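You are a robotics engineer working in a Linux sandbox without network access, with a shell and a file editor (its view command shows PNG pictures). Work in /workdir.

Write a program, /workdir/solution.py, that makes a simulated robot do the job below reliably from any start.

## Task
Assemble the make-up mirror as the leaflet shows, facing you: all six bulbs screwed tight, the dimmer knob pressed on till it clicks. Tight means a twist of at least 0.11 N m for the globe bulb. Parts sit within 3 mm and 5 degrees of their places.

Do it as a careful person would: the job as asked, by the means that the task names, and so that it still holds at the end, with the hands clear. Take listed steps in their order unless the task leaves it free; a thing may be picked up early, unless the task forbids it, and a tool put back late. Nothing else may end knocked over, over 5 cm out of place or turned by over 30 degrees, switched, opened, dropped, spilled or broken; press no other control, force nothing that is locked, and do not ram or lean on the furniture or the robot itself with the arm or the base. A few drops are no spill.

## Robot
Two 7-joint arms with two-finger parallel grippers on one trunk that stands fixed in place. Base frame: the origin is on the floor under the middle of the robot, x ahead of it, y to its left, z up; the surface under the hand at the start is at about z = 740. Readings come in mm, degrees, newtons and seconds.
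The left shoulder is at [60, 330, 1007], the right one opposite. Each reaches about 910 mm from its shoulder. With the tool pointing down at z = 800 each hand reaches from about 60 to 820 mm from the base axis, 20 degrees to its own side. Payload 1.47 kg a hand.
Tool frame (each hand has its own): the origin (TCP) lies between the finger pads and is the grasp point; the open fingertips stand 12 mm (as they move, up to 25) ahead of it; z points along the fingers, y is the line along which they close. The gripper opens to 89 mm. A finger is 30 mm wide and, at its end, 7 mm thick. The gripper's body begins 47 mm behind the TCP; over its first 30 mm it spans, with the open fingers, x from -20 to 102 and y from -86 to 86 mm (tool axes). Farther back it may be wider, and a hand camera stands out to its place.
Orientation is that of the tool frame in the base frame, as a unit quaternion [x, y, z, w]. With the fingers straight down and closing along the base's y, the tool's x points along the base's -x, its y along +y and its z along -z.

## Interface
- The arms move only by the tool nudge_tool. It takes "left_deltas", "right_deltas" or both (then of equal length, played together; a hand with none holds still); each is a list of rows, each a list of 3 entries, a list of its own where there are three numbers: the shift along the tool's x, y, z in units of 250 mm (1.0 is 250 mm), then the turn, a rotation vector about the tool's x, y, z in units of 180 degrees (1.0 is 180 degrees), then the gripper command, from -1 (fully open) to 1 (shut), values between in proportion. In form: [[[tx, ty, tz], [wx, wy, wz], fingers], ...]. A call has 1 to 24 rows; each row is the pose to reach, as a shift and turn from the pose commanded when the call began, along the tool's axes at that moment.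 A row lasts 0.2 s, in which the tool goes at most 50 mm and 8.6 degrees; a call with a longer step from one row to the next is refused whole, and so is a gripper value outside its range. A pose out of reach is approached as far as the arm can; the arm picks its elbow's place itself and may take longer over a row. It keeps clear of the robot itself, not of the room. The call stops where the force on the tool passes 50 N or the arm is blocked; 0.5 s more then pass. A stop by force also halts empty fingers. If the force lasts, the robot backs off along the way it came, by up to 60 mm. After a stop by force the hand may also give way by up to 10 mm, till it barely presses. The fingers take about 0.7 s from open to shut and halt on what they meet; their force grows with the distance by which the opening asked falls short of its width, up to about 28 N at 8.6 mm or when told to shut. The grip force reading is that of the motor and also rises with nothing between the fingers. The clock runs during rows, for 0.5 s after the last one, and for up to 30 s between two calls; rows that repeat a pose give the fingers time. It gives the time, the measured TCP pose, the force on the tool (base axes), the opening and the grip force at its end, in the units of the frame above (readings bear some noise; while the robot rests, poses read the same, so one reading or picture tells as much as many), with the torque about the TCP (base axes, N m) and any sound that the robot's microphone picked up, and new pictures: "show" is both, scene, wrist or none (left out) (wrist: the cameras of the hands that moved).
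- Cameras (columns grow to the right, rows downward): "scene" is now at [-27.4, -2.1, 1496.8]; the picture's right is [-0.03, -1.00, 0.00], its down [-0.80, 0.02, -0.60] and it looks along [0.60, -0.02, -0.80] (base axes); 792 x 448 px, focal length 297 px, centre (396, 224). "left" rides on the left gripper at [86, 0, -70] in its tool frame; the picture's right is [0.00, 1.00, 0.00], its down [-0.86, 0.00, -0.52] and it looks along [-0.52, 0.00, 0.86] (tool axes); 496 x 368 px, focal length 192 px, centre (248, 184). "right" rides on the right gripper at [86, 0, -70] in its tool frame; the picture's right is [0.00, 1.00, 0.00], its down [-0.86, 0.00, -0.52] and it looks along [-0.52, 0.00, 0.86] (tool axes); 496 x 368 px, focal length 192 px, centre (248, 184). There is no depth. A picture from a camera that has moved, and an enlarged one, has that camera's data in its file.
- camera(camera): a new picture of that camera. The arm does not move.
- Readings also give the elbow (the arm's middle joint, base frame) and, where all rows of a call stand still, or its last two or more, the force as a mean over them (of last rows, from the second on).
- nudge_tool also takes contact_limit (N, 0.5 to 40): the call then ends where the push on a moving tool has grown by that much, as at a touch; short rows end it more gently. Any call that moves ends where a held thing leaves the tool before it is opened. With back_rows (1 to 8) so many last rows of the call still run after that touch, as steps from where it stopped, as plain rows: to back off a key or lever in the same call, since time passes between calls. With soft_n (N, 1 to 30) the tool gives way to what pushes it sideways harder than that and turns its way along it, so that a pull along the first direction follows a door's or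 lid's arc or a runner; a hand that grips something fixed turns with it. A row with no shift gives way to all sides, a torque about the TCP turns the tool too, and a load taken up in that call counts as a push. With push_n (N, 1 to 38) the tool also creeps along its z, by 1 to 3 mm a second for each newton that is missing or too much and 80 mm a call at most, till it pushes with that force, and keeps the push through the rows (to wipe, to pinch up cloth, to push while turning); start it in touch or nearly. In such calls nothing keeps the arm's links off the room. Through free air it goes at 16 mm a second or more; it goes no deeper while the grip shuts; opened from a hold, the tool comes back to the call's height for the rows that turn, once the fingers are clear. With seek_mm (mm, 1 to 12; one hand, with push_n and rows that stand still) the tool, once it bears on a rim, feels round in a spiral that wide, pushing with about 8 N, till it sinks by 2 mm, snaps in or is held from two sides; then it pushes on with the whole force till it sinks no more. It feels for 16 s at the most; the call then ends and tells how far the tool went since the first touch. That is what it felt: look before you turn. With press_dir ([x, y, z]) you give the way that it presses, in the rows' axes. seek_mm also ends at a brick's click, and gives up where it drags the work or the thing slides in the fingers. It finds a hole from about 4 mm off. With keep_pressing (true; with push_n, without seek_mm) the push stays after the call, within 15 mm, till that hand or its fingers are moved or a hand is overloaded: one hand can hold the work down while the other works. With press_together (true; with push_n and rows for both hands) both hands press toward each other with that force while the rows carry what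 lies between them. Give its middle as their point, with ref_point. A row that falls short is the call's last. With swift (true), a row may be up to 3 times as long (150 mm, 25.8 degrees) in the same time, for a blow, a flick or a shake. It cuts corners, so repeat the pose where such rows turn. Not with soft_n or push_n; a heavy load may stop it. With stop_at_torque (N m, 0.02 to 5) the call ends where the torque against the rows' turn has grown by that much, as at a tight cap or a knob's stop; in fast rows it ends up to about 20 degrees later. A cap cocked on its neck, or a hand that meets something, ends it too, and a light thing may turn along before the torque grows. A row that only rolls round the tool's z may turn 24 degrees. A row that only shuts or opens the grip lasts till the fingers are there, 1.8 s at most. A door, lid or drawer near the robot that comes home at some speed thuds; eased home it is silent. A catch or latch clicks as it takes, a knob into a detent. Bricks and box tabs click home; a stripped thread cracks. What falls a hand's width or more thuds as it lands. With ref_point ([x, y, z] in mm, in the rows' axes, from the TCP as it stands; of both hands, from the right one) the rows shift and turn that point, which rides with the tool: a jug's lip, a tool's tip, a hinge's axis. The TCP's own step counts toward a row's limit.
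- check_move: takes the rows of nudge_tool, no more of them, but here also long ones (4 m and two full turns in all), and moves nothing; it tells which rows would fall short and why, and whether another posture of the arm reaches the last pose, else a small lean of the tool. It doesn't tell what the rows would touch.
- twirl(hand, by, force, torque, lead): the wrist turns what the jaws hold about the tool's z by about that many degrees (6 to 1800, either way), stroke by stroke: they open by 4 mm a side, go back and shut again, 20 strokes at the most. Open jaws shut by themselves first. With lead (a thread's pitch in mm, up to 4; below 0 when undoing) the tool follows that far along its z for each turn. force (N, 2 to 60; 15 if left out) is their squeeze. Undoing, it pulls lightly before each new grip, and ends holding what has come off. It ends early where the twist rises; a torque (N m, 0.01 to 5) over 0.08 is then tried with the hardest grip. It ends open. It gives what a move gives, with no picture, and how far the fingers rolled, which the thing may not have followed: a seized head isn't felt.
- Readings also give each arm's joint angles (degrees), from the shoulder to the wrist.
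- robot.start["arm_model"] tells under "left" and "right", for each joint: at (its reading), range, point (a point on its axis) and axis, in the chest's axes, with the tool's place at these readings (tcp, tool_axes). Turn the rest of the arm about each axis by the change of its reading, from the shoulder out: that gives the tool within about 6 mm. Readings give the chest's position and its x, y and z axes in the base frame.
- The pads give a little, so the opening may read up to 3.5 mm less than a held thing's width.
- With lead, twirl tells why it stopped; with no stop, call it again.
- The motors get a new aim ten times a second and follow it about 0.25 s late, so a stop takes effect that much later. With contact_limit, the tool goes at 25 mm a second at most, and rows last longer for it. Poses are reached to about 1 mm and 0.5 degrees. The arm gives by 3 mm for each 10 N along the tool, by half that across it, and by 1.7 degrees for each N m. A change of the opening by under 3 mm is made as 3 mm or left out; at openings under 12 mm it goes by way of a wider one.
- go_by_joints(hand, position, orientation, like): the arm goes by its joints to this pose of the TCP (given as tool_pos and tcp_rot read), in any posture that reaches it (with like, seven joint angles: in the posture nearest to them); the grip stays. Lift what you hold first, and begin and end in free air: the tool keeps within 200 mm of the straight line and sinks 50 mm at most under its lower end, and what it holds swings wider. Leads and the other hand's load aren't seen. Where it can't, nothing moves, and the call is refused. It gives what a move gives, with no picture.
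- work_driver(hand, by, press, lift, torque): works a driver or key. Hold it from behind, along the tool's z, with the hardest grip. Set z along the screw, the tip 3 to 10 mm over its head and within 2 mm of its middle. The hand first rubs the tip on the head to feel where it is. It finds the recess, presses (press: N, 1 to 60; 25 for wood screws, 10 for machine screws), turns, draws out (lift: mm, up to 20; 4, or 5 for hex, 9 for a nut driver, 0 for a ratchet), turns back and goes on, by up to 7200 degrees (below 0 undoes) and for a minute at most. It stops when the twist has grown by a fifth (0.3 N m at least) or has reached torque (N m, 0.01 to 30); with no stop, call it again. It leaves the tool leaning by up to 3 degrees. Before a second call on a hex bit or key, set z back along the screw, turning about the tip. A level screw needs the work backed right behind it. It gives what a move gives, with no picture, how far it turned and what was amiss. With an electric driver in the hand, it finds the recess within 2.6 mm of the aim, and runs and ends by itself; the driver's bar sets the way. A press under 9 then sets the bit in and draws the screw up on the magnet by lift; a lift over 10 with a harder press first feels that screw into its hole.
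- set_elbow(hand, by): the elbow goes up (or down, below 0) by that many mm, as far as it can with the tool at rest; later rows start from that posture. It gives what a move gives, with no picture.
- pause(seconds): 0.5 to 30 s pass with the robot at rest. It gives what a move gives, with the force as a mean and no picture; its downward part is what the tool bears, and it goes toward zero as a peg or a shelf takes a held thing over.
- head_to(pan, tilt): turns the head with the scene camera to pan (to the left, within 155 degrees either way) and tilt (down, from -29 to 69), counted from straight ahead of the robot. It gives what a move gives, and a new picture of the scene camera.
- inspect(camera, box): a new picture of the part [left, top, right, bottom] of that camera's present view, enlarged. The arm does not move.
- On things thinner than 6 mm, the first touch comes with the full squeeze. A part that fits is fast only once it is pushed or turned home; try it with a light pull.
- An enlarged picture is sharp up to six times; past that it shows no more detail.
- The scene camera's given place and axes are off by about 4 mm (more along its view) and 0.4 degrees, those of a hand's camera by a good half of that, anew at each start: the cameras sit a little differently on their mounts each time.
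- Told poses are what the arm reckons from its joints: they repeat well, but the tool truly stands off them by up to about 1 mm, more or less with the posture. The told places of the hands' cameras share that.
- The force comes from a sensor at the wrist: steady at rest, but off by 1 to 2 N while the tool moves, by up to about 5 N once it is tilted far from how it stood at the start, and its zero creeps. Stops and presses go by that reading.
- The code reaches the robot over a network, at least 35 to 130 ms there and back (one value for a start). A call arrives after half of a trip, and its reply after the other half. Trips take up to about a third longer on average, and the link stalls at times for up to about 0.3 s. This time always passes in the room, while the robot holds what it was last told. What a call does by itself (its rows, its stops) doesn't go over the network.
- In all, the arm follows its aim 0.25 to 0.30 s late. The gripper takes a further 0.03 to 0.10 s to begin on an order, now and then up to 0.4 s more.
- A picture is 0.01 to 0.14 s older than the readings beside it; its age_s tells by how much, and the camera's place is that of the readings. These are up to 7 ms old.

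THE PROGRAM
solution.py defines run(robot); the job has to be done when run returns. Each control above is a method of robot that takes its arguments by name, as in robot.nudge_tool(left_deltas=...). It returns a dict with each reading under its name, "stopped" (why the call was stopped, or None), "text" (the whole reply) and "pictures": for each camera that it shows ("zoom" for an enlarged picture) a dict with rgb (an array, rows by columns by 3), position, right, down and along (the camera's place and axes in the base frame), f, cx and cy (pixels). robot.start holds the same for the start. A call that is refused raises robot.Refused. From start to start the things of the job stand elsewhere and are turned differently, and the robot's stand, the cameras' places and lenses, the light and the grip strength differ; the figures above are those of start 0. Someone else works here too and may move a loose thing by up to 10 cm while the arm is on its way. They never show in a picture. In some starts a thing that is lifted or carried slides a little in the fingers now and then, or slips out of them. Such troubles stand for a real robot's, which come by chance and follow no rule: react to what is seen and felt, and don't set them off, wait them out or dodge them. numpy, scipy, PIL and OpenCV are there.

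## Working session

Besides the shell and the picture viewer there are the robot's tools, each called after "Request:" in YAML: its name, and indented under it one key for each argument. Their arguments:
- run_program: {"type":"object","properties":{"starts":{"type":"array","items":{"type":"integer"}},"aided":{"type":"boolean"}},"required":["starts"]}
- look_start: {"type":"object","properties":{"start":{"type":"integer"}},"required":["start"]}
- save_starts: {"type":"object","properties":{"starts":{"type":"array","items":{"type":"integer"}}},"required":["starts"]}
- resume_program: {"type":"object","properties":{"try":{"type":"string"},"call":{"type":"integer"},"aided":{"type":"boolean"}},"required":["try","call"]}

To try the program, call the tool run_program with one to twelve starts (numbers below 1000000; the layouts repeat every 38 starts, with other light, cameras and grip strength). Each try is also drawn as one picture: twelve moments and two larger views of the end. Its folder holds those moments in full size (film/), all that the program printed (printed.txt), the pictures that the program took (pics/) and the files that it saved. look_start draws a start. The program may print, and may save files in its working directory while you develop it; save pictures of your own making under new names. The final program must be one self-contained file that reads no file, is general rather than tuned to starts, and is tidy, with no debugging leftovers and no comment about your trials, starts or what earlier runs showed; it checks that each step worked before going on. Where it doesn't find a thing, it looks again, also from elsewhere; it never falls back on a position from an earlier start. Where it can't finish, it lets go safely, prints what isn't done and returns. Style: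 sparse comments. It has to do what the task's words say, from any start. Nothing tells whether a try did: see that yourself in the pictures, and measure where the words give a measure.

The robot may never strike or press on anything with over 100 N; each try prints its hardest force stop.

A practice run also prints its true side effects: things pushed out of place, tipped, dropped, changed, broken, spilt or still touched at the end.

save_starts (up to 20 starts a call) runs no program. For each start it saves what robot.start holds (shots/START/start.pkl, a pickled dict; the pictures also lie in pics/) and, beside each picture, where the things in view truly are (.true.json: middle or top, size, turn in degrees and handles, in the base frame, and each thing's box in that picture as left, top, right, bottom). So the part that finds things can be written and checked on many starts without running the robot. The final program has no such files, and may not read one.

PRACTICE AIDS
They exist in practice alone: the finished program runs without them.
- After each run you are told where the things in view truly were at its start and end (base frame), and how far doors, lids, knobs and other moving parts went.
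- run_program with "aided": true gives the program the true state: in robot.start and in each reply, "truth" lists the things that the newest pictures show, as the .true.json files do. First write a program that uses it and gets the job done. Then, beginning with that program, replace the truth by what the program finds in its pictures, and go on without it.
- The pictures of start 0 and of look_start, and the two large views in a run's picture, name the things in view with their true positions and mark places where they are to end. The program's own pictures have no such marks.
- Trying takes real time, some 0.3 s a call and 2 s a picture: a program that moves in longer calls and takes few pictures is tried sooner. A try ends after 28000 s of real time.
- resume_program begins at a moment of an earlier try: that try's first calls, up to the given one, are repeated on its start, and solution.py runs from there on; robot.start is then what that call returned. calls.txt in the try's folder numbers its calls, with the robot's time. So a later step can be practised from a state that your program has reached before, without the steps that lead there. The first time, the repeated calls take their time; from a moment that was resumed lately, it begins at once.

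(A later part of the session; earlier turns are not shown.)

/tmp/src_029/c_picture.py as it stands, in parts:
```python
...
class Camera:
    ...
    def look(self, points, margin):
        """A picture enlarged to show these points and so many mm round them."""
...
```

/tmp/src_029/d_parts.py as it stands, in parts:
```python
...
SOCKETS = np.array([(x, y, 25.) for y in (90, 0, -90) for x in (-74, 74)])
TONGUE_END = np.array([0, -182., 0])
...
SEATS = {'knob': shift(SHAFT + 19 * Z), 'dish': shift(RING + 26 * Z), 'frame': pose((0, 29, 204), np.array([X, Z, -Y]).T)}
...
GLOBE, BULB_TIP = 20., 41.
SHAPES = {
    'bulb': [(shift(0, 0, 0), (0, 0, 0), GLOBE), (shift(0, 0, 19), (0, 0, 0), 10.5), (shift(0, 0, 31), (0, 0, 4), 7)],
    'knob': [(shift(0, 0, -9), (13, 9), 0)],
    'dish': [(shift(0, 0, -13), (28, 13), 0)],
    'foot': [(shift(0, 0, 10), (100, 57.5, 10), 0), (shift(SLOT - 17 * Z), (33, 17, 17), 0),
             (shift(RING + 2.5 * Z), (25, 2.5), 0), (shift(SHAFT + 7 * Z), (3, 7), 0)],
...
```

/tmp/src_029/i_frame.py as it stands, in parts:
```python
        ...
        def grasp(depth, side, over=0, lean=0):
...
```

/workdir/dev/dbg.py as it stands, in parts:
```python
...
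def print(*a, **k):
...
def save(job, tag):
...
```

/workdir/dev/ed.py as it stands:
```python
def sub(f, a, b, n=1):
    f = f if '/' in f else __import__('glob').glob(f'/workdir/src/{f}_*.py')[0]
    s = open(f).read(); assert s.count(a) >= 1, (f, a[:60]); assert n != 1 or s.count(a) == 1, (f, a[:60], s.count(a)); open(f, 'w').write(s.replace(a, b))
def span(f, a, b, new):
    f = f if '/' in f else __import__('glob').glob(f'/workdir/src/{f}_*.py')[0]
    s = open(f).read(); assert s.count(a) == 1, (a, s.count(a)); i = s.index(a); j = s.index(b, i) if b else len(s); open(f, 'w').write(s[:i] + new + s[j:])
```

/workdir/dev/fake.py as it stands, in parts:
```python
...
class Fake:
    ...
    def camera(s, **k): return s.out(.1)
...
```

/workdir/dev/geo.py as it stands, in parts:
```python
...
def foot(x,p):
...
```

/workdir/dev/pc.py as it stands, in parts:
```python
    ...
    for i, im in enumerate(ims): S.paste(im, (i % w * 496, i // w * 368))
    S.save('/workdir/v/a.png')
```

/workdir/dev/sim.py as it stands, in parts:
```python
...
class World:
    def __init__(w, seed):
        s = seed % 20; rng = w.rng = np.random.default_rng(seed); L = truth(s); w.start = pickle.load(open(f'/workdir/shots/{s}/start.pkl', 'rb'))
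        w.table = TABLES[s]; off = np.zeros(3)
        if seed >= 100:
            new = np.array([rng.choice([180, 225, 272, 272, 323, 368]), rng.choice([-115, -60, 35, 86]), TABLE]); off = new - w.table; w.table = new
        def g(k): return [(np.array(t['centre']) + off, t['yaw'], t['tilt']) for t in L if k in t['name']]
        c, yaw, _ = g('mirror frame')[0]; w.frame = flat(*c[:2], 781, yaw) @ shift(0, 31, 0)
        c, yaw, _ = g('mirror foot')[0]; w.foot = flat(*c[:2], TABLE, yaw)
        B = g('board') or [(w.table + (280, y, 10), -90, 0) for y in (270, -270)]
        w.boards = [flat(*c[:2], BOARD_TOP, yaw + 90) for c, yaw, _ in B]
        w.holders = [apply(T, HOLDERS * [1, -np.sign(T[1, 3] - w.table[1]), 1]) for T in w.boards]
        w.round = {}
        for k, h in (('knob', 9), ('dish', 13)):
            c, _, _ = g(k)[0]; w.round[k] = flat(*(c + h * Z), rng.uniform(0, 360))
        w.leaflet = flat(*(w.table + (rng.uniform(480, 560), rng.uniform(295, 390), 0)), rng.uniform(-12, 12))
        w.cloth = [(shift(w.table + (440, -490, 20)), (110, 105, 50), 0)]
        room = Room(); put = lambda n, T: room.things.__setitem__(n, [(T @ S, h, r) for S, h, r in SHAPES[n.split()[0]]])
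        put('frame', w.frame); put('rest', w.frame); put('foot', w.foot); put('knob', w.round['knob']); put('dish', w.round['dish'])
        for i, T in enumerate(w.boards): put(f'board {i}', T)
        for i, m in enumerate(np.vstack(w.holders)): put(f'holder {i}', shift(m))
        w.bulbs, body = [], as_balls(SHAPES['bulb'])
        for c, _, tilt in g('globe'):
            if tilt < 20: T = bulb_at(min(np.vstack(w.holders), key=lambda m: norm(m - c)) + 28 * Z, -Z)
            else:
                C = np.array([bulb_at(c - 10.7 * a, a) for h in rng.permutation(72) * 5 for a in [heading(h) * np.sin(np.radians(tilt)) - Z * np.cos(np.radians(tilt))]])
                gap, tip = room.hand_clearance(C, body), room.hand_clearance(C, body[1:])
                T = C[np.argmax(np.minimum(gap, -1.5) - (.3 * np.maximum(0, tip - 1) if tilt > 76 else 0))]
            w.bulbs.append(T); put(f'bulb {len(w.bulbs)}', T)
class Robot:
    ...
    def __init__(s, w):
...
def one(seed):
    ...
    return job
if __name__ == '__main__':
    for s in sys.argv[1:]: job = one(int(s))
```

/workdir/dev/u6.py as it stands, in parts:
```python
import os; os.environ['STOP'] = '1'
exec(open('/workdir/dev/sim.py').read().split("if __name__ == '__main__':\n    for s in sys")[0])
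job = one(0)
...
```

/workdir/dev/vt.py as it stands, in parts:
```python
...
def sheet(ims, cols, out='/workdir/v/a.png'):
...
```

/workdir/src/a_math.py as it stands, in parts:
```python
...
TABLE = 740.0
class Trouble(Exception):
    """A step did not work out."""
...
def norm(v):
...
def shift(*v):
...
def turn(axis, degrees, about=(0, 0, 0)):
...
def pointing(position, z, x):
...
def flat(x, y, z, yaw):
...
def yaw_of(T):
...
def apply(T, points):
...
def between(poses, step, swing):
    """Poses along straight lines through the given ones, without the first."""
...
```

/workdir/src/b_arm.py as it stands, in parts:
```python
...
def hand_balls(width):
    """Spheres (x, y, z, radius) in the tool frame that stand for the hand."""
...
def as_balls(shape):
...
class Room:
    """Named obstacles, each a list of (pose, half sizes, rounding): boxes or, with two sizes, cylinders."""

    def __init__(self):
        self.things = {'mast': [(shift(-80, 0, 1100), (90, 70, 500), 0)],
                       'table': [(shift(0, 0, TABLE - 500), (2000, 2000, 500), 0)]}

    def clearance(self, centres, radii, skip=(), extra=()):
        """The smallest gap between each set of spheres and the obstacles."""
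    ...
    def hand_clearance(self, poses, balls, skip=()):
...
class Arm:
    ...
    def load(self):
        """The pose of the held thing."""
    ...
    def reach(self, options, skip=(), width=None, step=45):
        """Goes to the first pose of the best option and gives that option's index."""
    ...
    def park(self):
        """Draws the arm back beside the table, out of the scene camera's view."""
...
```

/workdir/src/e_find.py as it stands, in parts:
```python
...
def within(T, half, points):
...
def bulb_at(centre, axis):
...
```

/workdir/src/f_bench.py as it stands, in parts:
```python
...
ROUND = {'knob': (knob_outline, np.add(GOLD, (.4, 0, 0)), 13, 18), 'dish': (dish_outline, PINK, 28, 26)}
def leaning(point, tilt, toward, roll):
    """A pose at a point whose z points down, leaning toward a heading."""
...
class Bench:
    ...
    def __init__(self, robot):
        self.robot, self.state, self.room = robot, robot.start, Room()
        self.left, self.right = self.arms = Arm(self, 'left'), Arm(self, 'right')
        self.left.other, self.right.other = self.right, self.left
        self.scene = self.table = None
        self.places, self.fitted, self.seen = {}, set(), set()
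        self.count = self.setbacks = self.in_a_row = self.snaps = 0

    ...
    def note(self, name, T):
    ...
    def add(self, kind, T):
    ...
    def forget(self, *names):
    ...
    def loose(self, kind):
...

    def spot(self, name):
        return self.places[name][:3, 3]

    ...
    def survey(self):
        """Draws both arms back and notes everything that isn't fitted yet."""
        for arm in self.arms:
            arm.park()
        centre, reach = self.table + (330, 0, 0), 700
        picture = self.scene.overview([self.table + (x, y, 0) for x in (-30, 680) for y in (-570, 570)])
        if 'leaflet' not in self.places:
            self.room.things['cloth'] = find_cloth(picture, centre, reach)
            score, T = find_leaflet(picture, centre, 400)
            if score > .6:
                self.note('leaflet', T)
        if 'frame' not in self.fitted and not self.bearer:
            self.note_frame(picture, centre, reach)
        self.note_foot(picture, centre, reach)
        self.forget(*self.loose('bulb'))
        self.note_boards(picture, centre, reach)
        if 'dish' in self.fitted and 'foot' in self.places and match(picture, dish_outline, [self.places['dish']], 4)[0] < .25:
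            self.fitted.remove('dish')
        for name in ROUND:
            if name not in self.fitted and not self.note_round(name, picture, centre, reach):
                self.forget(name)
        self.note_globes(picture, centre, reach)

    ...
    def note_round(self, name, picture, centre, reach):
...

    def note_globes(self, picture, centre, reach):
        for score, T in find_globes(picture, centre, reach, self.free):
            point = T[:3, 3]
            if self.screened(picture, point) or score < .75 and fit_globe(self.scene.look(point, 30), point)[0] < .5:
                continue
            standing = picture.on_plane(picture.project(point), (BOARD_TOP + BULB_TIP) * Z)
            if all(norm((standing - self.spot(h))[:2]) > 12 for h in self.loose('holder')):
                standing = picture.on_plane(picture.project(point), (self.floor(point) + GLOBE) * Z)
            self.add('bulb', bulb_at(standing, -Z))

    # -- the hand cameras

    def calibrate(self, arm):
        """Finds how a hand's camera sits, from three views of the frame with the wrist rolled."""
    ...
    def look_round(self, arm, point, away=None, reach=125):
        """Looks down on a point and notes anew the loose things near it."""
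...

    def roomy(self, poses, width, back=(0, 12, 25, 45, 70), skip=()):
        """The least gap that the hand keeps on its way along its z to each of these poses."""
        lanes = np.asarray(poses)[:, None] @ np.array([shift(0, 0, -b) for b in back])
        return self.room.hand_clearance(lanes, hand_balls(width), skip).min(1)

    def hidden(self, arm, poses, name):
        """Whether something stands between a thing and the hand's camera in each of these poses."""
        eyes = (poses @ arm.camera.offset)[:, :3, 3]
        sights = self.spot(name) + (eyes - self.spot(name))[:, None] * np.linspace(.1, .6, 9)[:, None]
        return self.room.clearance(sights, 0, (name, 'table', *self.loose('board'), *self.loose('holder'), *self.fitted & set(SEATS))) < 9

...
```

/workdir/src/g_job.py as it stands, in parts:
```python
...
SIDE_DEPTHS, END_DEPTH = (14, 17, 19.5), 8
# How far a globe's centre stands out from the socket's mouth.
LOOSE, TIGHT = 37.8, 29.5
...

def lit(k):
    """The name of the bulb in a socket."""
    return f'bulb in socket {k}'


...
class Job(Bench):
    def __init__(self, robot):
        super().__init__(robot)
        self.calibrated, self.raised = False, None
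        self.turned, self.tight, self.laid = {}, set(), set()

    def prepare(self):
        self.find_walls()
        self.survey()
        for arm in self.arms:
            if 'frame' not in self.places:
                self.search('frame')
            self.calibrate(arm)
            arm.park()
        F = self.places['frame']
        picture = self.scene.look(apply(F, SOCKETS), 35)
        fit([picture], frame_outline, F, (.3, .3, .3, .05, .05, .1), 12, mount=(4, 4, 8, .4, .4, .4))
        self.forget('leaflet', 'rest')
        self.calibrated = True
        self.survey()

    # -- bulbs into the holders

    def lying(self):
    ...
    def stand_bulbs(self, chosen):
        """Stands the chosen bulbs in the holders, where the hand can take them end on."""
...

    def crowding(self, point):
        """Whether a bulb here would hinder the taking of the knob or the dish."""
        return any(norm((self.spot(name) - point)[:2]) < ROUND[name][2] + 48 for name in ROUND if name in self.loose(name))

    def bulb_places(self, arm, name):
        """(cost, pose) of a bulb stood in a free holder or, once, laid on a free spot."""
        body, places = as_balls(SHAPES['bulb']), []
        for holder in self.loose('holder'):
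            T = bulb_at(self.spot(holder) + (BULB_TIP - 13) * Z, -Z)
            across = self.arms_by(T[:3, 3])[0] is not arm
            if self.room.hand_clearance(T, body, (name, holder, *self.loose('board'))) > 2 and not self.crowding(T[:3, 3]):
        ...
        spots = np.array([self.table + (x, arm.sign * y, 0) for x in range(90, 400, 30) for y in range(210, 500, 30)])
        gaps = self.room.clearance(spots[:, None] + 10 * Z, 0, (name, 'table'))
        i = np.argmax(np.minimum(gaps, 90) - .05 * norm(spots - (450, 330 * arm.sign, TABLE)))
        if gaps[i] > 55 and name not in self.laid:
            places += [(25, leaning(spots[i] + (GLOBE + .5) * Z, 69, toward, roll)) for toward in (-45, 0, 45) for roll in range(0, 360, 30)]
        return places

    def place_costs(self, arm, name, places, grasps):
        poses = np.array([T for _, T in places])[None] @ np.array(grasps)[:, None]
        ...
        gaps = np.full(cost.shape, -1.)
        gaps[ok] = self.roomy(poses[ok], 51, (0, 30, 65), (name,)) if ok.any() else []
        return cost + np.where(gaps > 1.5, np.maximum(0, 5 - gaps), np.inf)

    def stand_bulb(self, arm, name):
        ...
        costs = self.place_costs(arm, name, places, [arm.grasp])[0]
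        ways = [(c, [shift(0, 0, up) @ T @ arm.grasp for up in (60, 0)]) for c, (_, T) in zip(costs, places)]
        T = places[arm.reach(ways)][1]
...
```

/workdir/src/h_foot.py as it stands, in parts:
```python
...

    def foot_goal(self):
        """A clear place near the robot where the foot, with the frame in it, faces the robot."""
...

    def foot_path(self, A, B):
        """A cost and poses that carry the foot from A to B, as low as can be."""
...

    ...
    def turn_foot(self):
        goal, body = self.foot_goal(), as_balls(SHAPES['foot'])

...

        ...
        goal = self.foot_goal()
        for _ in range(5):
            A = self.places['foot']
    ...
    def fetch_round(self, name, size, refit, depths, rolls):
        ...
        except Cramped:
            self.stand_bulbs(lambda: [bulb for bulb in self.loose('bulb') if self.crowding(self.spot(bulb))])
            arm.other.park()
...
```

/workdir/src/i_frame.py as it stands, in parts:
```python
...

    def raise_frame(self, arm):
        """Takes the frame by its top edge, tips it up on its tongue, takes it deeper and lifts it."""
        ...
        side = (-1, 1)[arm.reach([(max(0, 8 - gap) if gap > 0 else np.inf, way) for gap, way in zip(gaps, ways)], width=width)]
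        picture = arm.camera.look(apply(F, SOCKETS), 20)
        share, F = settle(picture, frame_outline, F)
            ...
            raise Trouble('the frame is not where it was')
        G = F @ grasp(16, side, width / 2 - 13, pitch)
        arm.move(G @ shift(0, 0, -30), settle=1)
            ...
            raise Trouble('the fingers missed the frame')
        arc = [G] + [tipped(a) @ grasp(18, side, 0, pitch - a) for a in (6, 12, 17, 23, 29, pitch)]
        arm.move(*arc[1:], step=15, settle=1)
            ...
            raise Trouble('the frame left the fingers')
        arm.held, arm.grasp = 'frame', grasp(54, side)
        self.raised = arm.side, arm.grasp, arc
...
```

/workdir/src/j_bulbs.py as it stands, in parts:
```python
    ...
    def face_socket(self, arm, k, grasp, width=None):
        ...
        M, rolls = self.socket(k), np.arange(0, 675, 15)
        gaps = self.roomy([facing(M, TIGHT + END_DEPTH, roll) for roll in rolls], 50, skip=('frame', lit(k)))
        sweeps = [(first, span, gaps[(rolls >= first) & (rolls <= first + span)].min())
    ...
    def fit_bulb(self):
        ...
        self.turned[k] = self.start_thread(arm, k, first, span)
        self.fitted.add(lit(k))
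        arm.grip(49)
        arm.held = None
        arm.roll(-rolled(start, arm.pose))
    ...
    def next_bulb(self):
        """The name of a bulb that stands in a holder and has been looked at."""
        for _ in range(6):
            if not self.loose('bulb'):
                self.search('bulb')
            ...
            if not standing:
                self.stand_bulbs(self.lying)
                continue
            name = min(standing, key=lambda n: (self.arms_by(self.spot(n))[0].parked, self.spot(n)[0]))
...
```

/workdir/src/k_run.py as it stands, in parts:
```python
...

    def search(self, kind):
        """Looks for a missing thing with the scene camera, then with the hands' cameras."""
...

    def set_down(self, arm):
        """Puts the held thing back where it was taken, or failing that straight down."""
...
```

```bash
cd /workdir && cat > dev/simx.py <<'E'
import os; os.environ.setdefault('STOP', '1')
exec(open('/workdir/dev/sim.py').read().split("if __name__ == '__main__':\n    for s in sys")[0])
def top(job, hands=(), k=1.2, out='/workdir/v/a.png'):
    im = np.full((int(620 * k), int(1100 * k), 3), 255, 'u1'); t = job.table
    px = lambda p: (int((t[1] + 550 - p[1]) * k), int((t[0] + 620 - p[0]) * k))
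    for n, bs in job.room.things.items():
        if n in ('mast', 'table', 'walls'): continue
        for T, half, r in bs:
            if len(half) == 3 and not r:
                P = apply(T, np.array([(a, b, c) for a in (-1, 1) for b in (-1, 1) for c in (-1, 1)]) * half); cv2.polylines(im, [cv2.convexHull(np.array([px(p) for p in P]))], True, (0, 0, 0))
            else: cv2.circle(im, px(T[:3, 3]), int((r or half[0]) * k), (0, 0, 200) if n.startswith('bulb') else (0, 0, 0))
        if n.startswith('bulb'): cv2.putText(im, n[5:] + f' z{job.spot(n)[2]:.0f}', px(job.spot(n)), 0, .4, (200, 0, 0))
    for P, w in hands:
        for b in hand_balls(w): cv2.circle(im, px(apply(P, b[:3])), int(b[3] * k), (0, 160, 0))
    Image.fromarray(im).save(out); return im
def nearest(job, poses, width, skip=()):
    G = {n: job.room.hand_clearance(poses, hand_balls(width), set(job.room.things) - {n}).min() for n in job.room.things if n not in skip}
    return [(n, round(float(g), 1)) for n, g in sorted(G.items(), key=lambda x: x[1])[:4]]
E
cat > dev/u7.py <<'E'
exec(open('/workdir/dev/simx.py').read())
ims = []
for s in (6, 11):
    job = one(s); print([nearest(job, between(o[1][:3], 15, 8), 48, ('frame',)) for o in OPT]); ims.append(top(job, [(OPT[0][1][2], 48)], .7))
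os.environ['STOP'] = ''
job = one(3); ims.append(top(job, [], .7))
sheet(ims, 2)
E
python3 dev/u7.py | grep -v Setback
```

```text
6 [182.  86.] foot [511.  66.] t=226 cpu=14 lF34 rK lD lB| lB| lB| rB| rB| rB| {opts=0 ik=0 follow=0 margin=0 pace=0 arm=0 hand=0} 
     [l arm -1 hand 6 move<release<stand_bulb<stand_bulbs<fit_frame] [l arm -1 hand 35 park<stand_bulbs<fit_frame]
[[('bulb 17', -3.9), ('rest', 3.3), ('holder 2', 7.9), ('board 1', 10.2)], [('bulb 17', -10.0), ('rest', 3.3), ('holder 2', 7.9), ('board 1', 10.2)]]
11 [ 368. -115.] foot [722. -95.] t=245 cpu=13 rF34 rF66 rK lD lB| lB| lB| rB| rB| rB| {opts=0 ik=0 follow=0 margin=0 pace=0 arm=0 hand=0}
[[('bulb 16', -7.0), ('rest', 3.3), ('board 1', 10.2), ('holder 2', 14.4)], [('bulb 16', -7.0), ('rest', 3.3), ('board 1', 10.2), ('holder 2', 14.4)]]
3 [ 221. -115.] foot [556. -95.] t=762 cpu=46 rF34 rK lD lB| rB| rB| rB| rB k5:135 rB k3:300 rB k1:300 lB k4:135 lB k2:300 
     
     
     
     
     
     Not done: 1 of the bulbs are not tight. 
     [r arm 174 hand -4 move<turn_foot] [r arm 174 hand -4 move<turn_foot]
```

View /workdir/v/a.png

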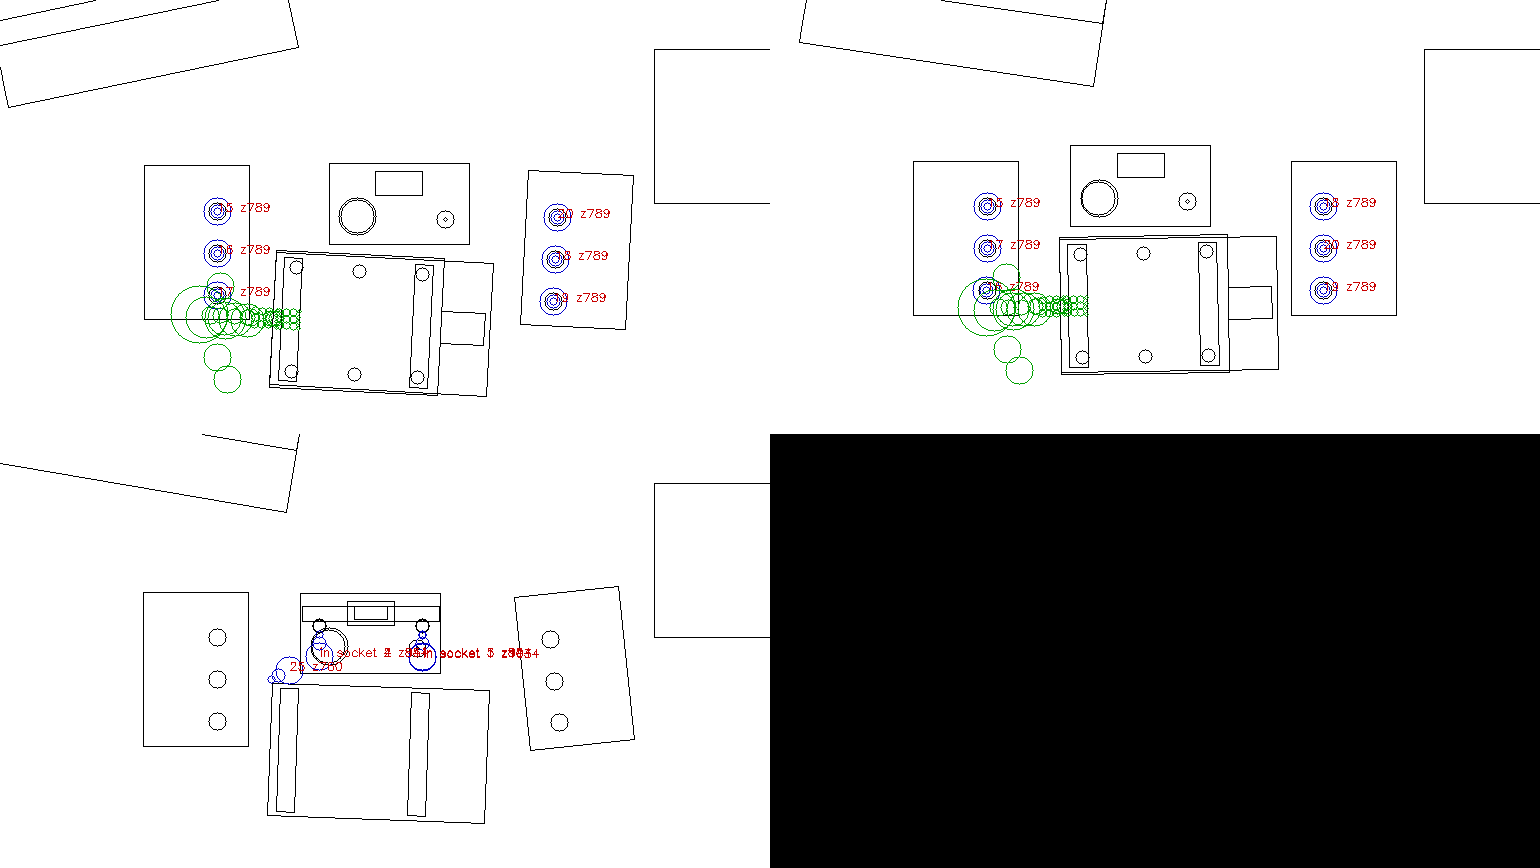

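```bash
cd /workdir && cat > /tmp/p6.py <<'E'
exec(open('/workdir/dev/ed.py').read())
span('g', "    def crowding(self", "    def bulb_places", '''    def crowding(self, point, *parts):
        """Whether a bulb here would hinder the taking of a part that is still loose."""
        for name in set(parts or SEATS) & set(self.places) - self.fitted:
            if name in ROUND and norm((self.spot(name) - point)[:2]) < ROUND[name][2] + 48:
                return True
            if name == 'frame':
                globe = Room({'globe': [(shift(point), (0, 0, 0), GLOBE)]})
                if all(globe.hand_clearance(between(way[:3], 15, 8), hand_balls(48)).min() < 5 for way in self.frame_ways()):
                    return True
        return False

    def in_the_way(self, *parts):
        """The bulbs that hinder the taking of these parts, or that lie by the place of the foot."""
        return [name for name in self.loose('bulb') if self.crowding(self.spot(name), *parts) or
                (not parts or 'foot' in parts) and name in self.lying() and
                any(within(T, (150, 105), self.spot(name)) for T in (self.places.get('foot', self.stand), self.stand))]

''')
sub('g', "        if gaps[i] > 55 and name not in self.laid:", "        if gaps[i] > 55 and name not in self.laid and (places or name in self.in_the_way()):")
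sub('g', "        gaps = self.room.clearance(spots[:, None] + 10 * Z, 0, (name, 'table'))\n",
 "        gaps = self.room.clearance(spots[:, None] + 10 * Z, 0, (name, 'table')) * [not self.crowding(p + GLOBE * Z) for p in spots]\n")
sub('g', "self.calibrated, self.raised = False, None", "self.calibrated, self.raised, self.stand = False, None, None")
sub('g', "ways = [(c, [shift(0, 0, up) @ T @ arm.grasp for up in (60, 0)]) for c, (_, T) in zip(costs, places)]",
 "ways = [(c, [shift(0, 0, 60) @ P, P, P @ shift(0, 0, -65)]) for c, (_, T) in zip(costs, places) for P in [T @ arm.grasp]]")
sub('b', '''    def __init__(self):
        self.things = {'mast': [(shift(-80, 0, 1100), (90, 70, 500), 0)],
                       'table': [(shift(0, 0, TABLE - 500), (2000, 2000, 500), 0)]}
''', '''    def __init__(self, things):
        self.things = things
''')
sub('f', "        self.robot, self.state, self.room = robot, robot.start, Room()\n", '''        self.robot, self.state = robot, robot.start
        self.room = Room({'mast': [(shift(-80, 0, 1100), (90, 70, 500), 0)],
                          'table': [(shift(0, 0, TABLE - 500), (2000, 2000, 500), 0)]})
''')
span('h', "    def foot_goal(self", "    def foot_path(self", '''    def foot_goal(self, ignored=()):
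        """A clear place near the robot where the foot, with the frame in it, faces the robot."""
        rest = self.spot('rest')
        poses = np.array([flat(rest[0] + x, self.table[1] + y, TABLE, -90) for x in range(150, 330, 5) for y in range(-90, 91, 10)])
        frame = as_balls([(SEATS['frame'] @ S, half, r) for S, half, r in SHAPES['frame'][:1]])
        body, bulbs = np.vstack([as_balls(SHAPES['foot']), frame]), set(self.lying()) - set(ignored)
        gaps = self.room.hand_clearance(poses, body, ('foot', 'table', *self.fitted, *ignored))
        elbow_room = self.room.hand_clearance(poses, body, set(self.room.things) - bulbs)
        x, y = poses[:, 0, 3], poses[:, 1, 3]
        cost = x / 8 + np.abs(y) / 60 + (y - self.table[1]) ** 2 / 2500 + np.maximum(0, 13 - gaps) * 2 + np.maximum(0, 50 - elbow_room) / 8
        return poses[np.argmin(cost)]

''')
span('h', "        goal, body = self.foot_goal(), as_balls", "        for _ in range(5):", '''        self.stand = self.foot_goal(self.lying())
        self.stand_bulbs(lambda: self.in_the_way('foot'))
        goal = self.stand = self.foot_goal()
''')
sub('h', "self.stand_bulbs(lambda: [bulb for bulb in self.loose('bulb') if self.crowding(self.spot(bulb))])", "self.stand_bulbs(lambda: self.in_the_way(name))")
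span('i', "    def raise_frame(self, arm):", "        picture = arm.camera.look(apply(F, SOCKETS), 20)", '''    def frame_ways(self):
        """The two ways of the hand to the top edge of the lying frame, and on up."""
        return [[shift(0, 0, 70) @ G @ shift(0, 0, -50), G @ shift(0, 0, -30), G, shift(0, 0, 170) @ G @ shift(0, 0, 60)]
                for G in (self.places['frame'] @ top_grasp(16, side, 11, PITCH) for side in (-1, 1))]

    def raise_frame(self, arm):
        """Takes the frame by its top edge, tips it up on its tongue, takes it deeper and lifts it."""
        F, ways, width = self.places['frame'], self.frame_ways(), 48

        def tipped(degrees):
            T = turn(F[:3, 0], min(degrees, 17), apply(F, (0, -100, -9))) @ F
            return turn(F[:3, 0], max(degrees - 17, 0), apply(T, TONGUE_END - 9 * Z)) @ T

        gaps = [self.room.hand_clearance(between(way[:3], 15, 8), hand_balls(width), ('frame',)).min() for way in ways]
        side = (-1, 1)[arm.reach([(max(0, 8 - gap) if gap > 0 else np.inf, way) for gap, way in zip(gaps, ways)], width=width)]
''')
sub('i', "G = F @ grasp(16, side, width / 2 - 13, pitch)", "G = F @ top_grasp(16, side, 11, PITCH)")
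sub('i', "tipped(a) @ grasp(18, side, 0, pitch - a) for a in (6, 12, 17, 23, 29, pitch)]", "tipped(a) @ top_grasp(18, side, 0, PITCH - a) for a in (6, 12, 17, 23, 29, PITCH)]")
sub('i', "'frame', grasp(54, side)", "'frame', top_grasp(54, side)")
sub('i', "            self.stand_bulbs(self.lying)\n", "            self.stand_bulbs(lambda: self.lying() + self.in_the_way('frame'))\n")
sub('g', '''def lit(k):''', '''def top_grasp(depth, side, over=0, lean=0):
    """A grasp of the frame's top edge."""
    return turn(X, lean, np.array([0, 120, -9.])) @ pointing((0, 144 - depth, over), -Y, side * X)


def lit(k):''')
sub('g', "# How far a globe's centre stands out", "# How steeply the hand comes at the lying frame's edge.\nPITCH = 35\n# How far a globe's centre stands out")
sub('/workdir/dev/sim.py', "room = Room();", "room = Room({'table': [(shift(0, 0, TABLE - 500), (2000, 2000, 500), 0)]});")
E
python3 /tmp/p6.py; cat > dev/sims.sh <<'E'
# usage: sims.sh seeds...  (two at a time)
cd /workdir; echo "$@" | tr ' ' '\n' | xargs -P 2 -n 1 python3 dev/sim.py 2>&1 | cut -c1-330 | grep -v '^ *$' | awk '{k=$0; sub(/\([0-9]+ /,"(",k)} k!=p && k!=pp {print} {pp=p; p=k}'
E
sh dev/sims.sh 3 6 11 7 9 10 13 14 15 16 17 18 19
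```

```text
6 [182.  86.] foot [511.  66.] t=863 cpu=41 lF34 rK lD lB| rB| rB| rB| rB k5:135 rB k3:300 rB k1:300 lB k4:135 lB| lB| lB k2:300 lB k0:300 OK
3 [ 221. -115.] foot [ 556. -145.] t=777 cpu=50 rF34 rK lD lB| lB| rB| rB| rB| rB k5:165 rB k3:300 rB k1:300 lB k4:135 lB k2:300 
    !Setback: no bulb can be taken end on. (252 next_bulb<fit_bulb<work)
     Not done: 1 of the bulbs are not tight.
11 [ 368. -115.] foot [722. -95.] t=878 cpu=40 rB| rF34 rF66 rK lD lB| lB| rB| rB| rB k5:135 rB k3:300 rB k1:300 lB k4:135 lB k2:300 lB| lB k0:300 OK
7 [278.  32.] foot [598.  12.] t=858 cpu=41 rF34 rK lD rB| rB| rB| lB| lB| lB| rB k5:135 rB k3:300 rB k1:300 lB k4:135 lB k2:300 lB k0:300 OK
9 [ 272. -121.] foot [633. -61.] t=830 cpu=42 rF34 rK lD lB| lB| rB| rB| rB| lB k4:135 lB k2:300 lB k0:300 rB k5:135 rB k3:300 rB k1:300 OK
10 [176.  38.] foot [495.  28.] t=860 cpu=44 lF34 rK lD rB| rB| rB| lB| lB| lB| rB k5:135 rB k3:300 rB k1:300 lB k4:135 lB k2:300 lB k0:300 OK
13 [272. -58.] foot [608. -38.] t=868 cpu=43 lF34 rK lD lB| lB| lB| rB| rB| rB| rB k5:135 rB k3:300 rB k1:300 lB k4:135 lB k2:300 lB k0:300 OK
14 [272. -61.] foot [606. -41.] t=888 cpu=47 rF34 rK lD rB| rB lay rB| rB| lB| lB| lB k4:135 lB k2:300 rB k5:135 rB k3:300 rB k1:300 lB| lB k0:300 OK 
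     [r arm 88 hand -12 move<lift<stand_bulb<stand_bulbs<fit_frame]
15 [272.  38.] foot [604. -22.] t=874 cpu=45 {opts=2 ik=0 follow=0 margin=0 pace=0 arm=0 hand=0} rB| {opts=2 ik=0 follow=0 margin=0 pace=0 arm=0 hand=0} lF34 rK lD lB| lB| rB| rB| rB k5:135 rB k3:255 rB k1:300 lB k4:135 lB k2:300 lB| lB k0:300 OK
16 [ 281. -115.] foot [575. -95.] t=879 cpu=45 rF34 rK lD lB| lB| lB lay lB| rB| rB| rB| lB k4:135 lB k2:300 lB k0:300 rB k5:135 rB k3:300 rB k1:300 OK 
     [r arm 91 hand -9 move<lift<stand_bulb<stand_bulbs<fit_frame]
17 [179. -67.] foot [506. -47.] t=830 cpu=41 rF34 rK lD rB| rB| rB| lB| rB k5:135 rB k3:300 rB k1:300 lB k4:135 lB k2:300 lB| lB k0:300 OK 
     [r arm 74 hand -3 move<lift<stand_bulb<stand_bulbs<fit_frame]
18 [272.  26.] foot [608.   6.] t=878 cpu=43 rB| lF34 rK lD rB| rB| lB| lB| lB| lB k4:135 lB k2:300 lB k0:300 rB k5:135 rB k3:300 rB k1:300 OK
19 [224.  35.] foot [539.  15.] t=895 cpu=44 lB| lF34 rK lD rB| rB| rB| lB| lB lay lB| lB k4:135 lB k2:300 lB k0:300 rB k5:135 rB k3:300 rB k1:300 OK
```

```bash
cd /workdir && cat > /tmp/p7.py <<'E'
exec(open('/workdir/dev/ed.py').read())
span('f', "    def roomy(self", "    def hidden(", '''    def roomy(self, poses, width, skip=(), up=(14, 30, 50)):
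        """The least gap that the hand keeps on its ways to each of these poses: along its z, and from above."""
        poses = np.asarray(poses)
        lanes = [poses @ shift(0, 0, -back) for back in (0, 12, 25, 45, 70)] + [shift(0, 0, z) @ poses for z in up]
        gaps = np.full(len(poses), 200.)
        for lane in lanes:
            gaps[gaps > 0] = np.minimum(gaps[gaps > 0], self.room.hand_clearance(lane[gaps > 0], hand_balls(width), skip))
        return gaps

''')
sub('g', "gaps[ok] = self.roomy(poses[ok], 51, (0, 30, 65), (name,)) if ok.any() else []", "gaps[ok] = self.roomy(poses[ok], 51, (name,))")
sub('j', "50, skip=('frame', lit(k)))", "50, ('frame', lit(k)), ())")
E
python3 /tmp/p7.py; cat > dev/u7.py <<'E'
import os; os.environ['STOP'] = ''
exec(open('/workdir/dev/simx.py').read())
job = one(3); name = job.loose('bulb')[0]; B = job.places[name]; print(B[:3, 3], B[:3, 2])
base = yaw_of(pointing(B[:3, 3], Z, B[:3, 2] + 1e-6 * X))
poses = np.array([leaning(B[:3, 3], tilt, base + toward, roll - toward) @ shift(0, 0, -depth) for depth in SIDE_DEPTHS
                          for tilt in (0, 15, 30, 42, 54) for toward in ((0, 30, -30, 60, -60, 90, -90, 180) if tilt else (0,))
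                          for roll in (0, 15, -15, 30, -30, 180, 165, 195, 150, 210)])
g = job.room.hand_clearance(poses, hand_balls(51))
for i in np.argsort(-g)[:6]: print(poses[i][:3, 2], g[i], nearest(job, poses[i][None], 51))
top(job, [(poses[g.argmax()], 51)], 1.3)
E
python3 dev/u7.py | grep -v Setback | grep -v '^ *$'
```

```text
3 [ 221. -115.] foot [ 556. -145.] t=777 cpu=50 rF34 rK lD lB| lB| rB| rB| rB| rB k5:165 rB k3:300 rB k1:300 lB k4:135 lB k2:300 
     Not done: 1 of the bulbs are not tight.
[503.22  20.95 759.83] [-0.39  0.85 -0.36]
[-0.21  0.15 -0.97] 3.4553398132324222 [('bulb 25', 3.5), ('rest', 4.7), ('bulb in socket 4', 5.9), ('table', 8.8)]
[-0.21  0.15 -0.97] 3.4553398132324222 [('bulb 25', 3.5), ('rest', 4.7), ('bulb in socket 4', 5.9), ('table', 8.8)]
[-0.5   0.04 -0.87] 3.3246711730957035 [('bulb 25', 3.3), ('table', 4.3), ('frame', 5.4), ('rest', 6.4)]
[-0.5   0.04 -0.87] 3.3246711730957035 [('bulb 25', 3.3), ('table', 4.3), ('frame', 5.4), ('rest', 6.4)]
[ 0.15  0.21 -0.97] 2.600897216796875 [('rest', 2.6), ('bulb 25', 3.0), ('table', 6.4), ('bulb in socket 4', 11.6)]
[ 0.15  0.21 -0.97] 2.600897216796875 [('rest', 2.6), ('bulb 25', 3.0), ('table', 6.4), ('bulb in socket 4', 8.7)]
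```

```bash
cd /workdir && python3 - <<'E'
exec(open('/workdir/dev/vt.py').read())
im = Image.open('/workdir/shots/3/pics/000_scene.png'); T = json.load(open('/workdir/shots/3/pics/000_scene.true.json'))['things']
b = [t for t in T if 'globe' in t['name'] and t['centre'][0] in range(490, 510) and abs(t['centre'][1] - 30) < 10][0]['box']; print(b)
c = np.array([(b[0] + b[2]) / 2, (b[1] + b[3]) / 2])
A = im.crop((*(c - (90, 60)).astype(int), *(c + (90, 60)).astype(int))).resize((720, 480), Image.BICUBIC)
B = Image.open('/workdir/v/a.png').crop((300, 200, 1020, 680)); S = Image.new('RGB', (1440, 480)); S.paste(A, (0, 0)); S.paste(B, (720, 0)); S.save('/workdir/v/b.png')
E
```

```text
[365, 208, 388, 226]
```

View /workdir/v/b.png

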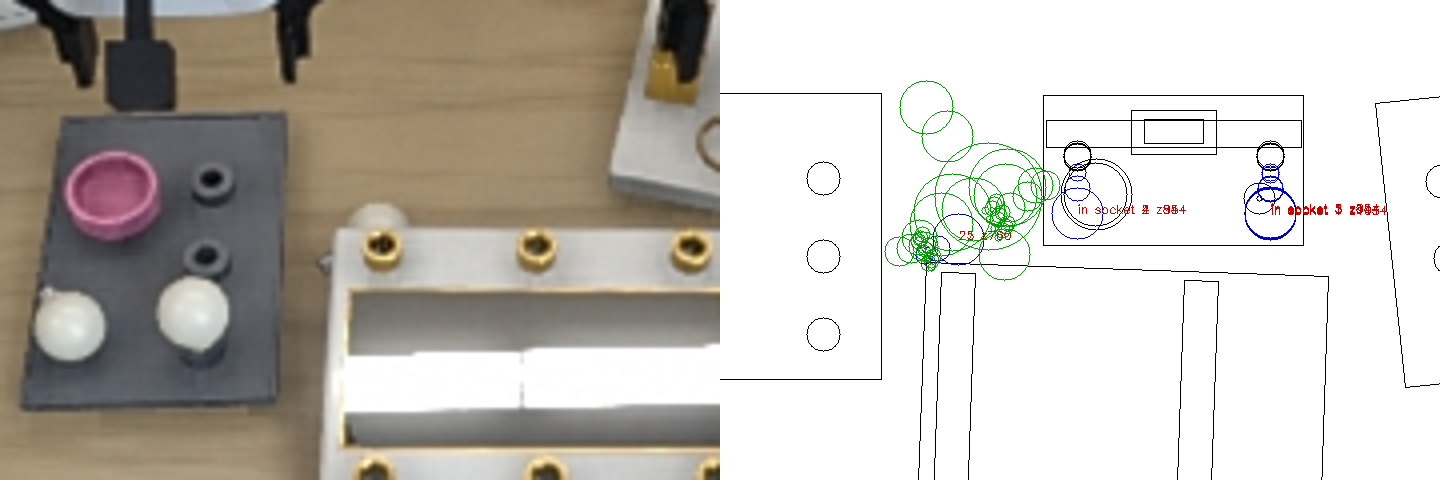

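```bash
cd /workdir && cat > /tmp/p8.py <<'E'
exec(open('/workdir/dev/ed.py').read())
sub('f', "        self.forget(*self.loose('bulb'))\n        self.note_boards", "        self.note_boards")
sub('f', '''    def note_globes(self, picture, centre, reach):
''', '''    def note_globes(self, picture, centre, reach):
        """Notes the bulbs in view, and keeps those that may be hidden while any are missing."""
        known = [self.places[name] for name in self.loose('bulb')]
        self.forget(*self.loose('bulb'))
''')
sub('f', '''            self.add('bulb', bulb_at(standing, -Z))
''', '''            self.add('bulb', bulb_at(standing, -Z))
        for T in known:
            if self.missing('bulb') and all(norm(self.spot(name) - T[:3, 3]) > 35 for name in self.loose('bulb')):
                self.add('bulb', T)
''')
sub('f', '''    def spot(self, name):''', '''    def missing(self, kind):
        return sum(name.startswith(kind) for name in self.places) < (6 if kind == 'bulb' else 1)

    def spot(self, name):''')
span('k', "    def search(self, kind):", "    def set_down", '''    def sweep(self, kind):
        """Looks over the table with the hands' cameras while something of this kind is missing."""
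        for x, y in ((330, 200), (130, 330), (480, 160), (380, 430), (130, 100)):
            for arm in self.arms:
                if not self.missing(kind):
                    return
                point = self.table + (x, y * arm.sign, 0)
                arm.other.park()
                try:
                    picture = self.look_round(arm, point, reach=190)
                except Cramped:
                    continue
                if kind in ROUND:
                    self.note_round(kind, picture, point, 190)
                elif kind != 'bulb':
                    (self.note_foot if kind == 'foot' else self.note_frame)(picture, point, 190)

    def search(self, kind):
        """Looks for a missing thing with the scene camera, then with the hands' cameras."""
        self.survey()
        self.sweep(kind)
        if not self.loose(kind):
            raise Trouble(f'no {kind} is to be seen')

''')
sub('g', '''        self.calibrated = True
        self.survey()
''', '''        self.calibrated = True
        self.survey()
        self.sweep('bulb')
''')
sub('j', '''        self.fitted.add(lit(k))
''', '''        self.fitted.add(lit(k))
        self.note(lit(k), arm.load)
''')
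sub('j', '''        for _ in range(6):
            if not self.loose('bulb'):''', '''        self.stand_bulbs(self.in_the_way)
        for _ in range(6):
            if not self.loose('bulb'):''')
E
python3 /tmp/p8.py; sh dev/sims.sh 3 14 16 100 101 102 103 104 105 106 107 108 109 110 111 112 113 114
```

```text
14 [272. -61.] foot [606. -41.] t=883 cpu=48 rF34 rK lD rB| rB lay rB| rB| lB| lB| lB k4:135 lB k2:300 rB k5:135 rB k3:300 rB k1:300 lB| lB k0:300 OK 
     [r arm 88 hand -12 move<lift<stand_bulb<stand_bulbs<fit_frame]
3 [ 221. -115.] foot [ 556. -145.] t=777 cpu=51 rF34 rK lD lB| lB| rB| rB| rB| rB k5:165 rB k3:300 rB k1:300 lB k4:135 lB k2:300 
    !Setback: no bulb can be taken end on. (252 next_bulb<fit_bulb<work)
     Not done: 1 of the bulbs are not tight.
16 [ 281. -115.] foot [575. -95.] t=879 cpu=49 rF34 rK lD lB| lB| lB lay lB| rB| rB| rB| lB k4:135 lB k2:300 lB k0:300 rB k5:135 rB k3:300 rB k1:300 OK 
     [r arm 91 hand -9 move<lift<stand_bulb<stand_bulbs<fit_frame]
100 [323.  86.] foot [660.  66.] t=892 cpu=48 rB| rF34 rK lD lB| lB lay lB| rB| rB| rB k5:135 rB k3:300 rB k1:300 lB k4:135 lB k2:300 lB| lB k0:300 OK 
     [l arm 125 hand -4 move<lift<stand_bulb<stand_bulbs<fit_frame]
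102 [ 272. -115.] foot [588. -85.] t=833 cpu=43 rF34 rK lD rB| rB| lB| lB| lB| lB k4:135 lB k2:300 lB k0:300 rB k5:135 rB k3:300 rB k1:300 OK
101 [225.  86.] foot [545.  76.] t=862 cpu=44 lF34 rK lD rB| rB| rB| lB| lB| lB| rB k5:135 rB k3:300 rB k1:300 lB k4:135 lB k2:300 lB k0:300 OK 
     [r arm -15 hand 200 park<survey<prepare]
104 [323.  86.] foot [665.  66.] t=894 cpu=47 lF34 rK lD rB| rB| rB| lB| lB lay lB| rB k5:135 rB k3:300 rB k1:300 lB k4:135 lB k2:300 lB| lB k0:300 OK
103 [272. -60.] foot [607. -90.] t=762 cpu=49 rF34 rK lD lB| lB| rB| rB| rB| rB k5:105 rB k3:300 rB k1:300 lB k4:135 lB k2:300 
    !Setback: no bulb can be taken end on. (247 next_bulb<fit_bulb<work)
     Not done: 1 of the bulbs are not tight.
106 [272.  86.] foot [601.  66.] t=881 cpu=46 lF34 rK lD lB| rB| rB| rB| rB k5:135 rB k3:300 rB k1:300 lB k4:135 lB| lB lay lB| lB k2:300 lB k0:300 OK
105 [225.  35.] foot [594.  15.] t=876 cpu=48 lF34 rK lD lB| lB| lB lay lB| rB| rB| rB| lB k4:135 lB k2:300 lB k0:300 rB k5:135 rB k3:300 rB k1:300 OK
107 [180.  35.] foot [500.  15.] t=865 cpu=48 lF34 rK lD rB| rB| rB| lB| lB| lB| rB k5:135 rB k3:300 rB k1:300 lB k4:135 lB k2:300 lB k0:300 OK
108 [180.  86.] foot [473.  66.] t=862 cpu=48 lF34 rK lD rB| rB| rB lay rB| lB| lB| lB k4:105 lB k2:300 lB k0:300 rB k5:135 rB k3:300 rB k1:300 OK
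110 [272.  86.] foot [591.  76.] t=866 cpu=45 rF34 rK lD rB| rB| rB| lB| lB| lB| rB k5:135 rB k3:300 rB k1:300 lB k4:135 lB k2:300 lB k0:300 OK
109 [272.  35.] foot [643.  15.] t=868 cpu=46 lF34 rK lD lB| lB lay lB| rB| rB| rB| lB k4:135 lB k2:300 lB k0:300 rB k5:135 rB k3:300 rB k1:300 OK
112 [ 225. -115.] foot [555. -95.] t=83 cpu=9 rB| rF34 {opts=0 ik=0 follow=0 margin=0 pace=0 arm=0 hand=0} rB ing>", line 1407, in take
  File "<string>", line 480, in reach
  File "/workdir/dev/sim.py", line 118, in plan
    try: return _plan(s, options, skip, width)
                ~~~~~^^^^^^^^^^^^^^^^^^^^^^^^^
  File "<string>", line 476, in plan
Cramped: the right arm finds no way there
During handling of the above exception, another exception occurred:
Traceback (most recent call last):
  File "/workdir/dev/sim.py", line 141, in one
    try: job.work(); job.finish()
         ~~~~~~~~^^
  File "<string>", line 2157, in work
  File "<string>", line 1737, in fit_knob
  File "<string>", line 1720, in fetch_round
  File "<string>", line 1526, in stand_bulbs
  File "<string>", line 1593, in stand_bulb
  File "<string>", line 1568, in place_costs
ValueError: matmul: Input operand 1 has a mismatch in its core dimension 0, with gufunc signature (n?,k),(k,m?)->(n?,m?) (size 4 is different from 0)
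111 [ 272. -115.] foot [626. -95.] t=859 cpu=46 rB| rF34 rK lD lB| lB| rB| rB| rB k5:135 rB k3:300 rB k1:300 lB k4:135 lB k2:300 lB| lB k0:300 OK 
     [l arm -70 hand -86 park<survey<prepare]
113 [ 225. -115.] foot [561. -95.] t=851 cpu=46 rF34 rK lD lB| lB| rB| rB| rB| rB k5:135 rB k3:300 rB k1:300 lB k4:135 lB k2:300 lB| lB k0:300 OK
114 [180.  35.] foot [514.  15.] t=936 cpu=50 lF34 rK lD rB lay rB lay rB| rB| rB lay rB| lB| lB| rB k5:135 rB k3:300 rB k1:300 lB k4:135 lB k2:300 lB| lB k0:300 OK 
     [r arm 4 hand 200 park<survey<prepare]
```

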